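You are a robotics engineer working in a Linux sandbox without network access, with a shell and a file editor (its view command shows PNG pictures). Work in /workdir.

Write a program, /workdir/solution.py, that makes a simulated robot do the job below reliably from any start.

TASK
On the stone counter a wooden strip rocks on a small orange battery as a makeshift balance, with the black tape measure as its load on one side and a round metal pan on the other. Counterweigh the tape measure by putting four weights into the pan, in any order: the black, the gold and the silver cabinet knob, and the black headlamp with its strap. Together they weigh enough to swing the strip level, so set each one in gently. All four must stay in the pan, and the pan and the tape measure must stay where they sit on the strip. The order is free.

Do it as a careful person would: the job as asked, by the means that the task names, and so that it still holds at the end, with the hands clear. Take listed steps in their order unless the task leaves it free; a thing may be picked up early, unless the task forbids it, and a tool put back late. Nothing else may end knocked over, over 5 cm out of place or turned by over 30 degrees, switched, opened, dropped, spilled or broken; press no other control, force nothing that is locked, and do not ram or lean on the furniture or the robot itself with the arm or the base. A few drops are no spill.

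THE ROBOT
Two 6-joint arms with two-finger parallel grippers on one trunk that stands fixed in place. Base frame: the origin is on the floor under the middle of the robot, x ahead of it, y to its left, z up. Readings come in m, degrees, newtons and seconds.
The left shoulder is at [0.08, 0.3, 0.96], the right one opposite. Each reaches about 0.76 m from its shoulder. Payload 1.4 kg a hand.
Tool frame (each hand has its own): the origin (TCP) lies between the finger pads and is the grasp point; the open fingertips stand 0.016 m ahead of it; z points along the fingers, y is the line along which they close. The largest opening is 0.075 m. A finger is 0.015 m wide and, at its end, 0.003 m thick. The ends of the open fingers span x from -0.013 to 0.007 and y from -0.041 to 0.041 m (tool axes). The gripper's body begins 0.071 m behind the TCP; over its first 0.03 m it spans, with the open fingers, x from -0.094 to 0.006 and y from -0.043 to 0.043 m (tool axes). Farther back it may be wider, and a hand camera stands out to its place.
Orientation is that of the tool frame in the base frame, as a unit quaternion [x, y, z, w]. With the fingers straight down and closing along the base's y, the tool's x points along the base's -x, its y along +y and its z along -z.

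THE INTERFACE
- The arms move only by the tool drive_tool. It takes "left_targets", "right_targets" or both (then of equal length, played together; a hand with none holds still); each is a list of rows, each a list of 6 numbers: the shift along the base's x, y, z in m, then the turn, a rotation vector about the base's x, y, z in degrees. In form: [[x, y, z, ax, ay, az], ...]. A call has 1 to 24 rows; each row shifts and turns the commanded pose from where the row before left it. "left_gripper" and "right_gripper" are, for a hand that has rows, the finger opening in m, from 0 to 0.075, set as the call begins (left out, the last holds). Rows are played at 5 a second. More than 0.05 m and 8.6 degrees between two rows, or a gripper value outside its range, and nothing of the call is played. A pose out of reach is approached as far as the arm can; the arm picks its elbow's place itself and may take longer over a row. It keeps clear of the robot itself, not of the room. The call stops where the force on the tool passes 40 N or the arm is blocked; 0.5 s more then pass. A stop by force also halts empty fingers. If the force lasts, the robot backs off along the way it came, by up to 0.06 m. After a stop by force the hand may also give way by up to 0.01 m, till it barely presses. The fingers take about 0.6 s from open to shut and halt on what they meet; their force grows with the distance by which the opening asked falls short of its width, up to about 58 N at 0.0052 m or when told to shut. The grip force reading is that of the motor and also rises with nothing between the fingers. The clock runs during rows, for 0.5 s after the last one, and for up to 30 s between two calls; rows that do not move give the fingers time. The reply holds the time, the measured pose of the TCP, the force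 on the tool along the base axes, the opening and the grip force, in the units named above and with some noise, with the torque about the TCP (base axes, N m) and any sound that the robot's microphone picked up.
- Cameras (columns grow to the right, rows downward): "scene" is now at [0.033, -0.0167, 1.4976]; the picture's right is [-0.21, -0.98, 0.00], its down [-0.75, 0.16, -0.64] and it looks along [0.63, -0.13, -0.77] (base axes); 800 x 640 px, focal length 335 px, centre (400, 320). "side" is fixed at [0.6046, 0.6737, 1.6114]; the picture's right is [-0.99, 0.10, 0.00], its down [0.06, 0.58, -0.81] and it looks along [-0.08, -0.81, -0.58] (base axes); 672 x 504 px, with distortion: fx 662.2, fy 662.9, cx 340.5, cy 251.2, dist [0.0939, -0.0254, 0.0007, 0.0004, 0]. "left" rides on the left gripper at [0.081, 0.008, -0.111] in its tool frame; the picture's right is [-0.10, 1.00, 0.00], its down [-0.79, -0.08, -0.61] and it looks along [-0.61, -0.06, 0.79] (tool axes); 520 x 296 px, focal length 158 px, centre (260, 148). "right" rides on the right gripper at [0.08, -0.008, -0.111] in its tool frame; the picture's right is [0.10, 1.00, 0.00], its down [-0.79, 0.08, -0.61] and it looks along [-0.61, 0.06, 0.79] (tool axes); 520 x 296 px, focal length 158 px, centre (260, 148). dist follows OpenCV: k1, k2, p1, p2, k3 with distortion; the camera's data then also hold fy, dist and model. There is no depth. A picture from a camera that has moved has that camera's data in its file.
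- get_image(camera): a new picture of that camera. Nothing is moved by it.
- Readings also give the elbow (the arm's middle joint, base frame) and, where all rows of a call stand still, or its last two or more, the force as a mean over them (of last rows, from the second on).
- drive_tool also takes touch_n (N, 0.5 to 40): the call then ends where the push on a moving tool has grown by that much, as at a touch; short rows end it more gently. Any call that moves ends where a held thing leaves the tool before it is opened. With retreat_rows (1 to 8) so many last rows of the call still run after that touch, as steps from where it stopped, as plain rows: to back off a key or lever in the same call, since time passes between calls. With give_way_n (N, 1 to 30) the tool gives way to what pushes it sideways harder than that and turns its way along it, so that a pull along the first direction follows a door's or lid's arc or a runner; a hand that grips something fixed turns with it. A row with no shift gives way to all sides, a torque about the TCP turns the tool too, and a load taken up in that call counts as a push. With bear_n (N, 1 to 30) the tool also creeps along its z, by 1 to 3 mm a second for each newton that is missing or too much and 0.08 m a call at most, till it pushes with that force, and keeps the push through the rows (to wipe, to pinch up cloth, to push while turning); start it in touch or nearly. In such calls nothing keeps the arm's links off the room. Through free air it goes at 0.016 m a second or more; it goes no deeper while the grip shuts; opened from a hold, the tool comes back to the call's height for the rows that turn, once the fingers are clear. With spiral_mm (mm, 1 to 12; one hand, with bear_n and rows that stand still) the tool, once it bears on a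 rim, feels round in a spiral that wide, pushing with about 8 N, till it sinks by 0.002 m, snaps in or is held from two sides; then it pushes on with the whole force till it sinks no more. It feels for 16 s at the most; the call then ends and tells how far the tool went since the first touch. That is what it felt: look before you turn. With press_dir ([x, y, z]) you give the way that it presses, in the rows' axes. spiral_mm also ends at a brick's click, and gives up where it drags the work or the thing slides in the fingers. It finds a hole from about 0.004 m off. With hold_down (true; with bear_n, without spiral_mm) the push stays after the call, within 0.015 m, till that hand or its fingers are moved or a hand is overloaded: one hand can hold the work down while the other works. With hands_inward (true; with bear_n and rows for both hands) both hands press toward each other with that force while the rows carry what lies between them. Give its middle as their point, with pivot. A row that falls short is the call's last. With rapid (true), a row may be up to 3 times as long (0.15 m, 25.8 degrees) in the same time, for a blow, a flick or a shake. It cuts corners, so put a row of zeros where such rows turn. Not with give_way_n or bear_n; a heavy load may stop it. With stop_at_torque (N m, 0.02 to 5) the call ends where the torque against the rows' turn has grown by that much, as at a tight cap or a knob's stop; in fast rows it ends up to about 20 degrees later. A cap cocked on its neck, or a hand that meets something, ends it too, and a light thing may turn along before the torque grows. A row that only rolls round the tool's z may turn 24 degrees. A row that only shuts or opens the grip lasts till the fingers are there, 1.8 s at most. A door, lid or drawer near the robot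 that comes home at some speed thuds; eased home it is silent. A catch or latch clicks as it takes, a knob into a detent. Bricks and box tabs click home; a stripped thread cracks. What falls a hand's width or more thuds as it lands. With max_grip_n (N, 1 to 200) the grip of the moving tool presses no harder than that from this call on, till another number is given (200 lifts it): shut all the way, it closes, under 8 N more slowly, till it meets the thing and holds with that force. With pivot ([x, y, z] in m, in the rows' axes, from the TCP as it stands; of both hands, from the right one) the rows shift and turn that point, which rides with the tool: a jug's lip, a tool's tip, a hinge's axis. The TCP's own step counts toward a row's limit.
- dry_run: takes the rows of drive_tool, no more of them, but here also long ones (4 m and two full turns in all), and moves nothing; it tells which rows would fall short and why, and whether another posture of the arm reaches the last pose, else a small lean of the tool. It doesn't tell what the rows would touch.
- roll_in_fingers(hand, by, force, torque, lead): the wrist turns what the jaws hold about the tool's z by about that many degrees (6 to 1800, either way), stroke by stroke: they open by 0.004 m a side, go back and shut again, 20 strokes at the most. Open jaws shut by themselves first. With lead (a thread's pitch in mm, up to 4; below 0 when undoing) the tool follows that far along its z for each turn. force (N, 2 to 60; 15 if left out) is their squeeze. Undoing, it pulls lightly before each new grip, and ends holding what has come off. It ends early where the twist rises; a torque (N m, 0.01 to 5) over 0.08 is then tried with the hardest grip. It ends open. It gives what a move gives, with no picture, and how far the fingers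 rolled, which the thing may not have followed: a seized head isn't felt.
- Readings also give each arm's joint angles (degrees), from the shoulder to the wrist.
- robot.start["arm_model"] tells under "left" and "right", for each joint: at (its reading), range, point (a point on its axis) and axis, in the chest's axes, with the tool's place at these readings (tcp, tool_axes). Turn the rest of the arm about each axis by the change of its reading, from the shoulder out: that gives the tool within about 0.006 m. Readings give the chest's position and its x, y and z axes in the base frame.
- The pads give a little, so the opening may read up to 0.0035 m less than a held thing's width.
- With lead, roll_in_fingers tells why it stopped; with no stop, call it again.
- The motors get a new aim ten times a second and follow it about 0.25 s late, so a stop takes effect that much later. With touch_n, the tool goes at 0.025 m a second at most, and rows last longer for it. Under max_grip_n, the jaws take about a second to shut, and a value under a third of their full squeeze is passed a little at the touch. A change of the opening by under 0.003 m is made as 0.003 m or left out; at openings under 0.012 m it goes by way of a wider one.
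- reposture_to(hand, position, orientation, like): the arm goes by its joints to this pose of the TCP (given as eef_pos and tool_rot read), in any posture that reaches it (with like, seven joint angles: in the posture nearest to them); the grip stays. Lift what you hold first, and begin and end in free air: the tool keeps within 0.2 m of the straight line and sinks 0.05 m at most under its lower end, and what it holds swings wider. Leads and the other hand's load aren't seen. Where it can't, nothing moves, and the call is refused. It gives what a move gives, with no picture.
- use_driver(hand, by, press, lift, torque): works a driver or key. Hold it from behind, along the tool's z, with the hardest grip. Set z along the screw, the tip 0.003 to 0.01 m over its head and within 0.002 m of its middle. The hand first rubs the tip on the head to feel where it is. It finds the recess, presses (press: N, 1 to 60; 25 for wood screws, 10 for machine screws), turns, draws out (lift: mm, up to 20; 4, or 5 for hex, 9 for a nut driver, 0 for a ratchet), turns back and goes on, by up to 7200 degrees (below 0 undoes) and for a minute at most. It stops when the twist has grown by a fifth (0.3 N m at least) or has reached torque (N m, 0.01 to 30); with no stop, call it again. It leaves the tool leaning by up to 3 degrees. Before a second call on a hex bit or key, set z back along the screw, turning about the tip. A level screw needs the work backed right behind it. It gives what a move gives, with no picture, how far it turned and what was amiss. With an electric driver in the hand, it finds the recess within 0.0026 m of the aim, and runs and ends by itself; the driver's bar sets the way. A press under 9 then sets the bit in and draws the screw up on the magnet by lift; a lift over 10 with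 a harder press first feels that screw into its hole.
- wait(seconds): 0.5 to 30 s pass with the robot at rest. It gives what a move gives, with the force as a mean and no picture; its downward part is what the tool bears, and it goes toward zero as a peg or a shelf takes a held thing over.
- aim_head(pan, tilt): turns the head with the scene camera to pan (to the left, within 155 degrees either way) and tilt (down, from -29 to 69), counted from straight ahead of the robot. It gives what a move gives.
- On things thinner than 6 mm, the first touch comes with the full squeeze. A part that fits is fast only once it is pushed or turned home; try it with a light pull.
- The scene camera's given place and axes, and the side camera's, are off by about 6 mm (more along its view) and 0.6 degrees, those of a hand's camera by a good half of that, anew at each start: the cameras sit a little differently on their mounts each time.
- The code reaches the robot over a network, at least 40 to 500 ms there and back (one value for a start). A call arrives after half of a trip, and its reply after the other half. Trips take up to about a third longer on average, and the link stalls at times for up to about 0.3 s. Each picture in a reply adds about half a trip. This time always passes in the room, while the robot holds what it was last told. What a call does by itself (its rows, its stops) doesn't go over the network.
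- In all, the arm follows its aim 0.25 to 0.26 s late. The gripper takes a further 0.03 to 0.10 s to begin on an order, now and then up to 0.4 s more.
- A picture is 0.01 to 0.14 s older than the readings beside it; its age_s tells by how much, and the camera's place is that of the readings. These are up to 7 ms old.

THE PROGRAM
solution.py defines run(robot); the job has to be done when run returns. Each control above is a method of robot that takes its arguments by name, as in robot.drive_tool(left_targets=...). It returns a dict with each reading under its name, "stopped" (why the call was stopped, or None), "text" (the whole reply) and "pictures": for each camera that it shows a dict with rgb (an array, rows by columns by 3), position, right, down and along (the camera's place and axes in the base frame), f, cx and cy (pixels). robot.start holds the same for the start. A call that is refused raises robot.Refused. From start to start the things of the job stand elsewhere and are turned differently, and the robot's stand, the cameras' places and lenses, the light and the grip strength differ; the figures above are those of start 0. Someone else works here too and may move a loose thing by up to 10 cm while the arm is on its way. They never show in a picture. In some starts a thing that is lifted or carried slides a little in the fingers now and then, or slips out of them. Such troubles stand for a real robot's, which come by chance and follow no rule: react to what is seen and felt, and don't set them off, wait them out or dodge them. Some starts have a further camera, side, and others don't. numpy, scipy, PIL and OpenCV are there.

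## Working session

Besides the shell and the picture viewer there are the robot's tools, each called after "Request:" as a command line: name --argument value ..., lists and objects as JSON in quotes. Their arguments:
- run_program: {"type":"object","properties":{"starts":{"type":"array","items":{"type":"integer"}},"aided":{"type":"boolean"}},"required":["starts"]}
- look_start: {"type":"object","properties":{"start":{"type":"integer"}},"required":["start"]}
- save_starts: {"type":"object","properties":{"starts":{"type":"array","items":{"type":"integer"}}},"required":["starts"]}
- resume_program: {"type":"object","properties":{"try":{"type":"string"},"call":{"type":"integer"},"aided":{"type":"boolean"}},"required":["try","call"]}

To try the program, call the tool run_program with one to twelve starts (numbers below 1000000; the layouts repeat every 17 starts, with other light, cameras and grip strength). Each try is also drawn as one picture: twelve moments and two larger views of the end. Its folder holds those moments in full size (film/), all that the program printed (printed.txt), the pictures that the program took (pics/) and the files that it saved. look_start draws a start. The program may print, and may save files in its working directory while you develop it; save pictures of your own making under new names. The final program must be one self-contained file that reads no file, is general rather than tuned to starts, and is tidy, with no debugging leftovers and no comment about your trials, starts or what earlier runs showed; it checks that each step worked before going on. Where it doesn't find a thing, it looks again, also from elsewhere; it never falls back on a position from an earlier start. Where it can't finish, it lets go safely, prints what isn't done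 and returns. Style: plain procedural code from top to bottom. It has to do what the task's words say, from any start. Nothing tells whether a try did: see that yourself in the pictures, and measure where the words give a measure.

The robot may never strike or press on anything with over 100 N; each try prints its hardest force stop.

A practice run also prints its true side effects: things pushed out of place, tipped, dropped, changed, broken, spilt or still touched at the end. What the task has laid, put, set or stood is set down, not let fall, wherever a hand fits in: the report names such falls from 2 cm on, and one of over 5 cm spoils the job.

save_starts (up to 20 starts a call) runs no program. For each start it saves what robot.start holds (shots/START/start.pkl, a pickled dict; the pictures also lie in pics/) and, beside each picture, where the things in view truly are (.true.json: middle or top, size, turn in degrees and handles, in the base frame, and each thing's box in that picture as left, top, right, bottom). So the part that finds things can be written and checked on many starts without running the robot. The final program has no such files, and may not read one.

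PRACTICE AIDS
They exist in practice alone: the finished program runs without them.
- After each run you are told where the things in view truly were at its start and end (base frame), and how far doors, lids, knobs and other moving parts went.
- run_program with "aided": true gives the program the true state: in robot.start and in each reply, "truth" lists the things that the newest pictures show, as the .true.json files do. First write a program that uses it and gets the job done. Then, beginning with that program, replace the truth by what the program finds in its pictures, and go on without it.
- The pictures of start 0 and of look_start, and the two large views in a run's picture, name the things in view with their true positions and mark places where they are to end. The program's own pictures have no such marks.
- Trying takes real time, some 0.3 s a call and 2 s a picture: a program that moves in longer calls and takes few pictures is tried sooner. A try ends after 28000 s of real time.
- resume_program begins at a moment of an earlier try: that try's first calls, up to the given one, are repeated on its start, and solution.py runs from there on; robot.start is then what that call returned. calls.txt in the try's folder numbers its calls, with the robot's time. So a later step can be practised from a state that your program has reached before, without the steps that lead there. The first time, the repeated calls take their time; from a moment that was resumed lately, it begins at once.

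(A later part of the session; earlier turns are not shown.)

```bash
cd /workdir && cat src/b_vision.py; cat dev/hooks.py dev/t19.py dev/build.sh; ls; ls dev
```

```text
# ---------------------------------------------------------------- pictures

def camera(picture):
    axes = Rotation.from_matrix(np.array([picture[k] for k in ('right', 'down', 'along')]).T).as_matrix()
    lens = np.array([[picture['f'], 0, picture['cx'] - .5], [0, picture['f'], picture['cy'] - .5], [0, 0, 1]])
    return dict(pose=frame(picture['position'], axes), lens=lens, rgb=picture['rgb'], edges={}, located=True,
                hidden=np.zeros(picture['rgb'].shape[:2], bool))


def project(cam, points):
    q = (points - cam['pose'][:3, 3]) @ (cam['pose'][:3, :3] @ cam['lens'].T)
    return q[..., :2] / np.maximum(q[..., 2:], 1e-3)


def homography(cam):
    """From (x, y) on the counter to pixels."""
    return cam['lens'] @ inv(cam['pose'])[:3] @ np.array([[1, 0, 0], [0, 1, 0], [0, 0, TOP], [0, 0, 1]])


def cover(cam, solids, grow=2):
    """The pixels that convex solids take up."""
    mask = np.zeros(cam['rgb'].shape[:2], np.uint8)
    for points in solids:
        points = points[apply(inv(cam['pose']), points)[:, 2] > .005]
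        if len(points) > 2:
            cv2.fillConvexPoly(mask, cv2.convexHull(project(cam, points).clip(-3e3, 3e3).round().astype(np.int32)), 1)
    return cv2.dilate(mask, np.ones((2 * grow + 1,) * 2, np.uint8)) > 0


def sample(image, pixels, beyond=0):
    return cv2.remap(image, pixels.astype(np.float32), None, cv2.INTER_LINEAR, borderValue=beyond)


def warp(image, to_image, size, fine=3):
    scale = np.array([[1, 0, (1 - fine) / 2], [0, 1, (1 - fine) / 2], [0, 0, fine]]) / fine
    big = cv2.warpPerspective(image, to_image @ scale, (size[1] * fine, size[0] * fine),
                              flags=cv2.INTER_LINEAR | cv2.WARP_INVERSE_MAP, borderMode=cv2.BORDER_REPLICATE)
    return cv2.resize(big, size[::-1], interpolation=cv2.INTER_AREA)


def pattern(image, mask):
    """The stone's pattern within the mask, freed of light and shade."""
    mask = mask.astype(np.float32)

    def blur(values, sigma):
        return cv2.GaussianBlur(values * mask, (0, 0), sigma) / (cv2.GaussianBlur(mask, (0, 0), sigma) + 1e-4)
    detail = blur(image, .7) - blur(image, 6)
    return detail / np.sqrt(blur(detail ** 2, 12) + 2e-4) * mask


def match_stone(cam, solids, reach):
    """Patches of the map found again in a hand picture: counter points, pixels, weight matrices."""
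    head, size = SCENE['map'], cam['rgb'].shape[:2]
    grey, head_grey = (np.log(c['rgb'].mean(2, dtype=np.float32) + 12) for c in (cam, head))
    rays = grid(np.arange(size[0]), np.arange(size[1]), [1])[:, [1, 0, 2]] @ inv(homography(cam)).T
    spots = np.c_[rays[:, :2] / np.maximum(rays[:, 2:], 1e-6), np.full(len(rays), TOP)].reshape(*size, 3)
    x, y, _ = np.moveaxis(apply(inv(SCENE['foot']), spots), -1, 0)
    to_map = homography(head) @ inv(homography(cam))
    bare = (x > SCENE['edge'] + .008) & (x < .4) & (y > -.33) & (y < .7) & ~cam['hidden'] & ~cover(cam, solids)
    both = bare & (warp(SCENE['covered'], to_map, size, 1) < .1)
    expected = pattern(warp(head_grey, to_map, size), both)
    if reach > 10:
        seen, (w, h) = pattern(grey, ~cam['hidden']), (24, 12)
    else:
        seen, (w, h) = pattern(warp(warp(grey, inv(to_map), head_grey.shape, 2), to_map, size, 1), bare), (14, 8)
    seen = np.pad(seen, reach)
    found = []
    for v, u in grid(np.arange(h, size[0] - h, 6), np.arange(w, size[1] - w, 12)):
        patch = np.s_[v - h:v + h + 1, u - w:u + w + 1]
        if not both[v, u] or both[patch].mean() < .6:
            continue
        s = cv2.matchTemplate(seen[v - h:v + h + 2 * reach + 1, u - w:u + w + 2 * reach + 1],
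                              expected[patch], cv2.TM_CCOEFF_NORMED)
        _, peak, _, (i, j) = cv2.minMaxLoc(s)
        if peak < .45 or not (0 < i < 2 * reach and 0 < j < 2 * reach):
            continue
        s = s[j - 1:j + 2, i - 1:i + 2]
        skew = (s[0, 2] + s[2, 0] - s[0, 0] - s[2, 2]) / 4
        bend = np.array([[3 * peak - s[1].sum(), skew], [skew, 3 * peak - s[:, 1].sum()]])
        sharpness, axes = np.linalg.eigh(bend)
        if sharpness[0] > 1e-4:
            fine = np.linalg.solve(bend, [s[1, 2] - s[1, 0], s[2, 1] - s[0, 1]]).clip(-2, 2) / 2
            found.append((spots[v, u], fine + (u + i - reach, v + j - reach),
                          (axes * np.sqrt(np.minimum(sharpness / (1.05 - peak), .6))).T))
    return [np.array(column) for column in zip(*found)]


def locate(cam, solids, doubt, first_reach):
    """A hand camera's pose on the map, and the number of patches that agree with it."""
    guess, twist, prior = cam['pose'], np.zeros(6), 1 / (doubt * np.repeat([1, 5], 3)) ** 2

    def misfit(twist):
        return np.einsum('nij,nj->ni', weights, project(dict(cam, pose=nudge(guess, twist)), spots) - pixels)
    for reach in (first_reach, 8, 4, 3):
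        matches = match_stone(dict(cam, pose=nudge(guess, twist)), solids, reach)
        if not matches:
            return guess, 0
        spots, pixels, weights = matches
        for scale in np.repeat((12, 6, 3, 1.5, .8) if reach > 10 else (2, 1, .5, .5), 2):
            error = misfit(twist)
            rates = np.stack([misfit(twist + d) - error for d in np.eye(6) * 1e-5], -1) / 1e-5
            trust = 1 / (1 + (error ** 2).sum(1) / scale ** 2) ** 2
            twist = twist - np.linalg.solve(np.einsum('n,nia,nib->ab', trust, rates, rates) + np.diag(prior),
                                            np.einsum('n,nia,ni->a', trust, rates, error) + prior * twist)
    return nudge(guess, twist), (norm(misfit(twist), axis=1) < .6).sum()


def trace(cam, line, most=150):
    """Evenly spaced points along a polyline, and its normals in the picture."""
    steps = np.diff(project(cam, line), axis=0)
    lengths = norm(steps, axis=1) + 1e-9
    ends = np.r_[0, np.cumsum(lengths)]
    at = np.linspace(0, ends[-1], int(np.clip(ends[-1] / 2, 4, most)) + 2)[1:-1]
    i = np.searchsorted(ends, at) - 1
    return (line[i] + (line[i + 1] - line[i]) * ((at - ends[i]) / lengths[i])[:, None],
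            steps[i, ::-1] * (1, -1) / lengths[i, None])


def outline(cam, body, pose):
    """Points on the body's silhouette and rings, and their normals in the picture."""
    loops = []
    for part in body['parts']:
        part = apply(pose, part)
        loops.append(part[cv2.convexHull(project(cam, part).astype(np.float32), returnPoints=False).ravel()])
    hulls = [project(cam, loop).astype(np.float32) for loop in loops]
    traces = []
    for k, loop in enumerate(loops + [apply(pose, ring) for ring in body['rings']]):
        points, normals = trace(cam, np.vstack([loop, loop[:1]]))
        depth = np.array([[cv2.pointPolygonTest(hull, pixel, True) for hull in hulls]
                          for pixel in project(cam, points).tolist()])
        if k < len(loops):
            keep = (np.delete(depth, k, 1) < -.1).all(1)
        else:
            toward = cam['pose'][:3, 3] - points
            toward /= norm(toward, axis=1, keepdims=True)
            clear = [outside(apply(inv(pose), points + way * toward), body) > 0 for way in (.003, .008, .02, .04)]
            keep = (depth.max(1) > 1) & np.all(clear, 0)
        traces.append((points[keep], normals[keep]))
    return [np.vstack(column) for column in zip(*traces)]


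def edge_strength(cam, pixels, normals, blur):
    """Per pixel, from -1 to 1, how clearly the picture has an edge across the normal."""
    if blur not in cam['edges']:
        image = cv2.resize(cam['rgb'].astype(np.float32), None, fx=2, fy=2, interpolation=cv2.INTER_CUBIC)
        image = cv2.GaussianBlur(image, (0, 0), 2 * blur)
        grey = image.mean(2, keepdims=True)
        image = np.dstack([grey, 1.2 * (image - grey)])
        du, dv = cv2.Sobel(image, -1, 1, 0) / 4, cv2.Sobel(image, -1, 0, 1) / 4
        gain = (blur + .7) / (cv2.GaussianBlur(grey, (0, 0), 12) / 2 + 40)
        cam['edges'][blur] = np.dstack([(a * b).sum(2) * gain ** 2 for a, b in ((du, du), (du, dv), (dv, dv))])
    uu, uv, vv = np.moveaxis(sample(cam['edges'][blur], pixels * 2 + .5), -1, 0)
    a, b = normals.T.astype(np.float32)
    across = (uu * a * a + 2 * uv * a * b + vv * b * b).clip(0)
    across, along = np.sqrt(across), np.sqrt((uu + vv - across).clip(0))
    return (across - along) / (across + along + .15)


def in_sight(cam, pixels):
    return sample(cam['hidden'].view(np.uint8), pixels, 1) == 0


def settle(views, pose, spread, blurs, pull):
    """Move a pose, within the spread of each twist component, till the views' lines lie on edges."""
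    axes = np.diag(spread)[np.array(spread) > 0]
    lines = []
    for cam, points, normals in views:
        pixels = project(cam, points)
        keep = in_sight(cam, pixels[None])[0]
        if keep.any():
            rates = [project(cam, points + .1 * (a[:3] + np.cross(a[3:], points - pose[:3, 3]))) - pixels for a in axes]
            lines.append((cam, pixels[keep], 10 * np.array(rates)[:, keep].reshape(len(axes), -1), normals[keep]))
    if not lines:
        return pose, 0.0
    random, mean, cov = np.random.default_rng(0), np.zeros(len(axes)), np.eye(len(axes))
    for blur in blurs:
        tries = np.vstack([mean, random.multivariate_normal(mean, cov, 600)])
        strength = np.hstack([edge_strength(cam, pixels + (tries @ rates).reshape(len(tries), -1, 2), normals, blur)
                              for cam, pixels, rates, normals in lines])
        score = strength.sum(1) / (strength.shape[1] + 8)
        order = np.argsort(pull * (tries ** 2).sum(1) - score)
        mean, best = tries[order[:10]].mean(0), tries[order[:24]]
        cov = 1.6 * (best - mean).T @ (best - mean) / len(best) + 1e-5 * np.eye(len(axes))
    return nudge(pose, mean @ axes), score[order[0]]


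def best_of(found):
    return max(found, key=lambda pair: pair[1])


def fit(cams, body, pose, spread):
    """The pose nearby at which the body's outline suits the pictures best, and its score."""
    spread, views = np.array(spread, float), [(c, *outline(c, body, pose)) for c in cams]
    pose, _ = best_of(settle(views, pose, spread, blurs, .004) for blurs in ((2, 2, 1, 1, .5, .5, .5), (.5,) * 5))
    return settle([(c, *outline(c, body, pose)) for c in cams], pose, .3 * spread, (1, .5, .5, .5, .5), .001)


def scan(cams, body, poses, cell, pitch, blur):
    """Slide the body over a square round each pose; the best (score, pose) of each, best first."""
    steps = np.arange(pitch - cell, cell, 2 * pitch) / 2
    shifts, found = grid(steps, steps, [0]), []
    for pose in poses:
        total, count = np.zeros(len(shifts)), 20
        for cam in cams:
            points, normals = outline(cam, body, pose)
            if len(points):
                pixels = project(cam, points + shifts[:, None])
                keep = in_sight(cam, pixels)
                total, count = total + (edge_strength(cam, pixels, normals, blur) * keep).sum(1), count + keep.sum(1)
        score = total / count
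        found.append((score.max(), frame(shifts[score.argmax()]) @ pose))
    return sorted(found, key=lambda f: -f[0])




# ---- development hooks
import pickle as _pickle
_LOG=[]
def note(*a): _LOG.append(('note',READINGS.get('t'),a))
def _strip(c): return {k:(np.packbits(v) if k in('hidden','fingers') else v) for k,v in c.items() if k!='edges'}
_CAMS={}
def _cid(c):
    if id(c['rgb']) not in _CAMS: _CAMS[id(c['rgb'])]=c['rgb']
    return id(c['rgb'])
def _slim(c): return dict({k:v for k,v in _strip(c).items() if k!='rgb'},rgb=_cid(c))
def _name(b): return [k for k,v in globals().items() if v is b][0]
_fit,_look,_move,_snap=fit,look,move,snap
def fit(cams,body,pose,spread):
    import sys
    T,s=_fit(cams,body,pose,spread);f=sys._getframe(1).f_code.co_name
    if f=='measure': f=sys._getframe(2).f_code.co_name
    if f!='search': _LOG.append(('fit',READINGS['t'],f,[_slim(c) for c in cams],_name(body),pose,T,s))
    return T,s
def look(robot,hand,*a,**k):
    e=where(hand);c=_look(robot,hand,*a,**k)
    _LOG.append(('look',READINGS['t'],hand,_slim(c),gap(where(hand),e),where(hand),width(hand),reading(hand)));return c
def move(robot,hand,goal,*a,**k):
    _move(robot,hand,goal,*a,**k);_LOG.append(('move',READINGS['t'],hand,goal,where(hand),READINGS[hand+'_ft_force'],width(hand)))
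_drive=drive
def drive(robot,hand,rows,**k):
    w=lambda:np.r_[READINGS[hand+'_ft_force'],READINGS[hand+'_moment']]
    a,w0,lag=reading(hand),w(),HANDS[hand]['lag'];_drive(robot,hand,rows,**k)
    _LOG.append(('drive',READINGS['t'],hand,a,reading(hand),np.sum(rows,0),len(rows),w0,w(),lag,bool(HANDS[hand]['load']),bool(k)))
class _Robot:
    def __init__(s,r): s._r=r;s.start=r.start;s.Refused=r.Refused
    def __getattr__(s,n):
        def call(**k):
            r=getattr(s._r,n)(**k)
            if r.get('truth') and n=='get_image': _LOG.append(('truth',READINGS.get('t'),k['camera'],r['truth']))
            if r.get('stopped') or 'sound' in r['text'] or 'heard' in r['text']: _LOG.append(('text',r.get('t'),r['stopped'],r['text']))
            return r
        return call
_run=run
def run(robot):
    try: _run(_Robot(robot))
    finally: _pickle.dump(dict(log=_LOG,rgb=_CAMS,scene={k:v for k,v in SCENE.items() if k in('foot','edge','pan','strip')},mount={h:HANDS[h]['mount'] for h in HANDS}),open('log.pkl','wb'))
exec(open('/workdir/dev/lib.py').read())
def setup(s,rng=None):
    b=true_of(s,'battery')[0]['centre'];foot=frame((b[0],b[1],TOP));strip=strip_pose(foot,TIPPED)
    SCENE.update(foot=foot,strip=strip,pan=strip@ON_STRIP,edge=-.16,weights=[],mistaken=[])
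    for h in SIDE: HANDS[h]=dict(offsets=np.zeros(18),load=None)
    for t in truth(s):
        if 'knob' in t['name']: SCENE['weights'].append(dict(name='knob',body=KNOB,state='counter',pose=frame(t['centre'][:2]+[TOP])))
        if 'headlamp' in t['name']: SCENE['weights'].append(dict(name='headlamp',body=HEADLAMP,state='counter',pose=frame(t['centre'][:2]+[TOP],turn(t['yaw']-90))))
if __name__=='__main__':
  for s in map(int,sys.argv[1:]) if sys.argv[1:] else range(17):
    setup(s);out=[];t0=time.time()
    for k in range(12):
        if all(w['state']=='pan' for w in SCENE['weights']): break
        try: p=plan()
        except Trouble as e: out.append(str(e));break
        w=p['weight'];G=w['pose']@p['grip'];r=room(apply(G,hand_points(p['opening'])),standing(w))
        txt=f"{p['hand'][0].upper()}{w['name'][0]} h{yaw_of(G):.0f} t{tilt_of(G):.0f} r{r*1e3:.0f} b{ease(p['hand'],G):.0f}"
        if p['spot'] is not None:
            w['pose']=p['spot'];txt+=f">y{w['pose'][1,3]:.2f} h{yaw_of(w['pose']@p['grip']):.0f}"+(f" yaw{yaw_of(w['pose']):.0f}" if w['body'] is HEADLAMP else '')
        else: w['state']='pan';w['pose']=SCENE['pan']
        out.append(txt)
    print(s,f'{time.time()-t0:.0f}s',' | '.join(out))
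#!/bin/bash
cd /workdir; cat src/[a-y]_*.py "$@" > solution.py; python3 -m py_compile solution.py && wc -l solution.py
__pycache__
dev
pics
runs
shots
solution.py
src
start0
v
arm.py
build.sh
c0.pkl
common.py
data.py
ed.py
feet.pkl
fit.py
hooks.py
kin.py
knobs.pkl
lib.py
loc.py
mounts.pkl
ov.py
plot.py
rep.py
seqs.pkl
sum.py
sv.py
t1.py
t10.py
t11.py
t12.py
t13.py
t14.py
t15.py
t16.py
t17.py
t18.py
t19.py
t2.py
t20.py
t21.py
t22.py
t23.py
t24.py
t25.py
t26.py
t27.py
t28.py
t29.py
t3.py
t30.py
t31.py
t32.py
t33.py
t34.py
t35.py
t36.py
t37.py
t38.py
t39.py
t4.py
t40.py
t5.py
t6.py
t7.py
t8.py
t9.py
views.pkl
x1.py
x2.py
```

```bash
cd /workdir && ls runs | tail -50; cat dev/sum.py; cat dev/t38.py; cat dev/lib.py | head -40; ls runs/017_36* | head -20
```

```text
003_start27
003_start28
004_start3
005_start21
005_start39
006_start34
007_start8
008_start34
009_start34
010_start34
010_start39
011_start20
011_start25
012_start20
012_start25
012_start29
013_start17
013_start18
013_start19
013_start21
013_start22
013_start29
014_start18
014_start21
014_start22
014_start25
014_start29
014_start31
015_start23
015_start24
015_start26
015_start27
015_start28
015_start29
015_start33
015_start34
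016_start24
016_start29
016_start30
016_start32
016_start33
016_start34
017_start35
017_start36
017_start37
017_start38
017_start39
017_start40
017_start41
017_start42
exec(open('/workdir/dev/rep.py').read().split("if __name__")[0])
for d in sorted(glob.glob(f'/workdir/runs/{sys.argv[1]}/log.pkl')):
    run=d.split('/')[-2];D=load(run);L=D['log'];N=[(e[1],e[2]) for e in L if e[0]=='note']
    rel=np.array([gap(a[1],np.eye(4))[:3]*1e3 for t,a in N if a[0]=='release']+[[0,0,3]]);miss=np.array([a[1] for t,a in N if a[0]=='miss']+[[0,0,0]])
    sc=lambda f,b:min([e[7] for e in L if e[0]=='fit' and e[2]==f and e[4]==b and len(e[3])==1]+[1])
    true=[a[2] for t,a in N if a[0]=='found' and a[3]];false=[a[2] for t,a in N if a[0]=='found' and not a[3]]
    sl=[e[7]-4*norm(gap(e[6],e[5])[:3]) for e in L if e[0]=='fit' and e[2]=='see_pan' and len(e[3])>1]
    sl=[sorted(sl[i:i+3])[::-1] for i in range(0,len(sl),3)]
    pan=np.array([t['centre'][:2]+[t['yaw']/1e3] for e in L if e[0]=='truth' for t in e[3] if t['name']=='drain pan']+[[0,0,0]])*1e3;pan=pan[:-1] if len(pan)>1 else pan
    un=[e[3]['agree']<45 for e in L if e[0]=='look']
    print(run[4:],''.join(a[1][0].upper()+(a[2][0] if a[3]=='pan' else a[2][0]+'~') for t,a in N if a[0]=='step'),f'rel xy{norm(rel[:,:2],axis=1).max():.1f} z{rel[:,2].min():.1f}..{rel[:,2].max():.1f} miss',v(abs(miss).max(0)),
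      f"fit k{sc('see_weight','KNOB'):.2f} h{sc('see_weight','HEADLAMP'):.2f} p{sc('see_pan','PAN'):.2f} found {min(true+[1]):.2f}/{max(false+[0]):.2f} slope {min([s[0] for s in sl]+[1]):.2f}+{min([s[0]-s[1] for s in sl]+[1]):.2f} pan",v(abs(pan-pan[0]).max(0),0),f'unloc {sum(un)}/{len(un)}',[f'{t:.0f} {a[1][-42:]}' for t,a in N if a[0]=='TROUBLE'])
exec(open('/workdir/dev/rep.py').read().split("if __name__")[0])
for d in sorted(glob.glob(f'/workdir/runs/{sys.argv[1]}/log.pkl')):
    if '36' in d: continue
    run=d.split('/')[-2];D=load(run);T=[e for e in D['log'] if e[0]=='truth' and e[2]=='scene'][-1];T0=[e for e in D['log'] if e[0]=='truth' and e[2]=='scene'][0][3]
    g=lambda T,n:[t for t in T if n in t['name']]
    b=g(T0,'pan')[0]['centre'][1]-.18;seq=[f"{t['tilt']:.1f}" for e in D['log'] if e[0]=='truth' and e[1]>=T[1] for t in g(e[3],'strip')]
    y=lambda n:v([(t['centre'][1]-b)*1e3 for t in g(T[3],n)])
    print(run[4:],'tilt',seq[:1],seq[-1:],*[n+y(n) for n in('strip','tape','pan','headlamp','knob')])
import glob,json,pickle,sys,time
for f in sorted(glob.glob('/workdir/src/[a-y]_*.py')): exec(compile(open(f).read(),f,'exec'))
np.set_printoptions(linewidth=200,suppress=True,precision=4)
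def truth(s): return json.load(open(f'/workdir/shots/{s%17}/pics/000_scene.true.json'))['things']
def true_of(s,name): return [t for t in truth(s) if name in t['name']]
def show(c,X,size=300,pad=12,col=(0,255,0),gam=.6,flip=None,r=14):
    uv=project(c,X);lo=uv.min(0)-pad;hi=uv.max(0)+pad;m=(hi-lo).max();lo=(lo+hi)/2-m/2;k=size/m
    im=cv2.warpAffine(np.ascontiguousarray(c['rgb'][:,:,::-1]),np.array([[k,0,-lo[0]*k],[0,k,-lo[1]*k]],float),(size,size),flags=cv2.INTER_CUBIC)
    im=(255*(im/255.)**gam).astype(np.uint8)
    for u,ok in zip((uv-lo)*k,in_sight(c,uv[None])[0]): cv2.circle(im,tuple((u*16).astype(int)),r,col if ok else (0,0,255),-1,cv2.LINE_AA,4)
    return np.ascontiguousarray(im[::-1,::-1]) if (c['rgb'].shape[0]<400 if flip is None else flip) else im
def sheet(ims,cols,path='/workdir/v/a.png'):
    ims=list(ims)
    while len(ims)%cols: ims.append(0*ims[0])
    cv2.imwrite(path,np.vstack([np.hstack(ims[i:i+cols]) for i in range(0,len(ims),cols)]))
def label(im,t): cv2.putText(im,str(t),(3,14),0,.45,(0,255,255),1,cv2.LINE_AA);return imls: cannot access 'runs/017_36*': No such file or directory
```

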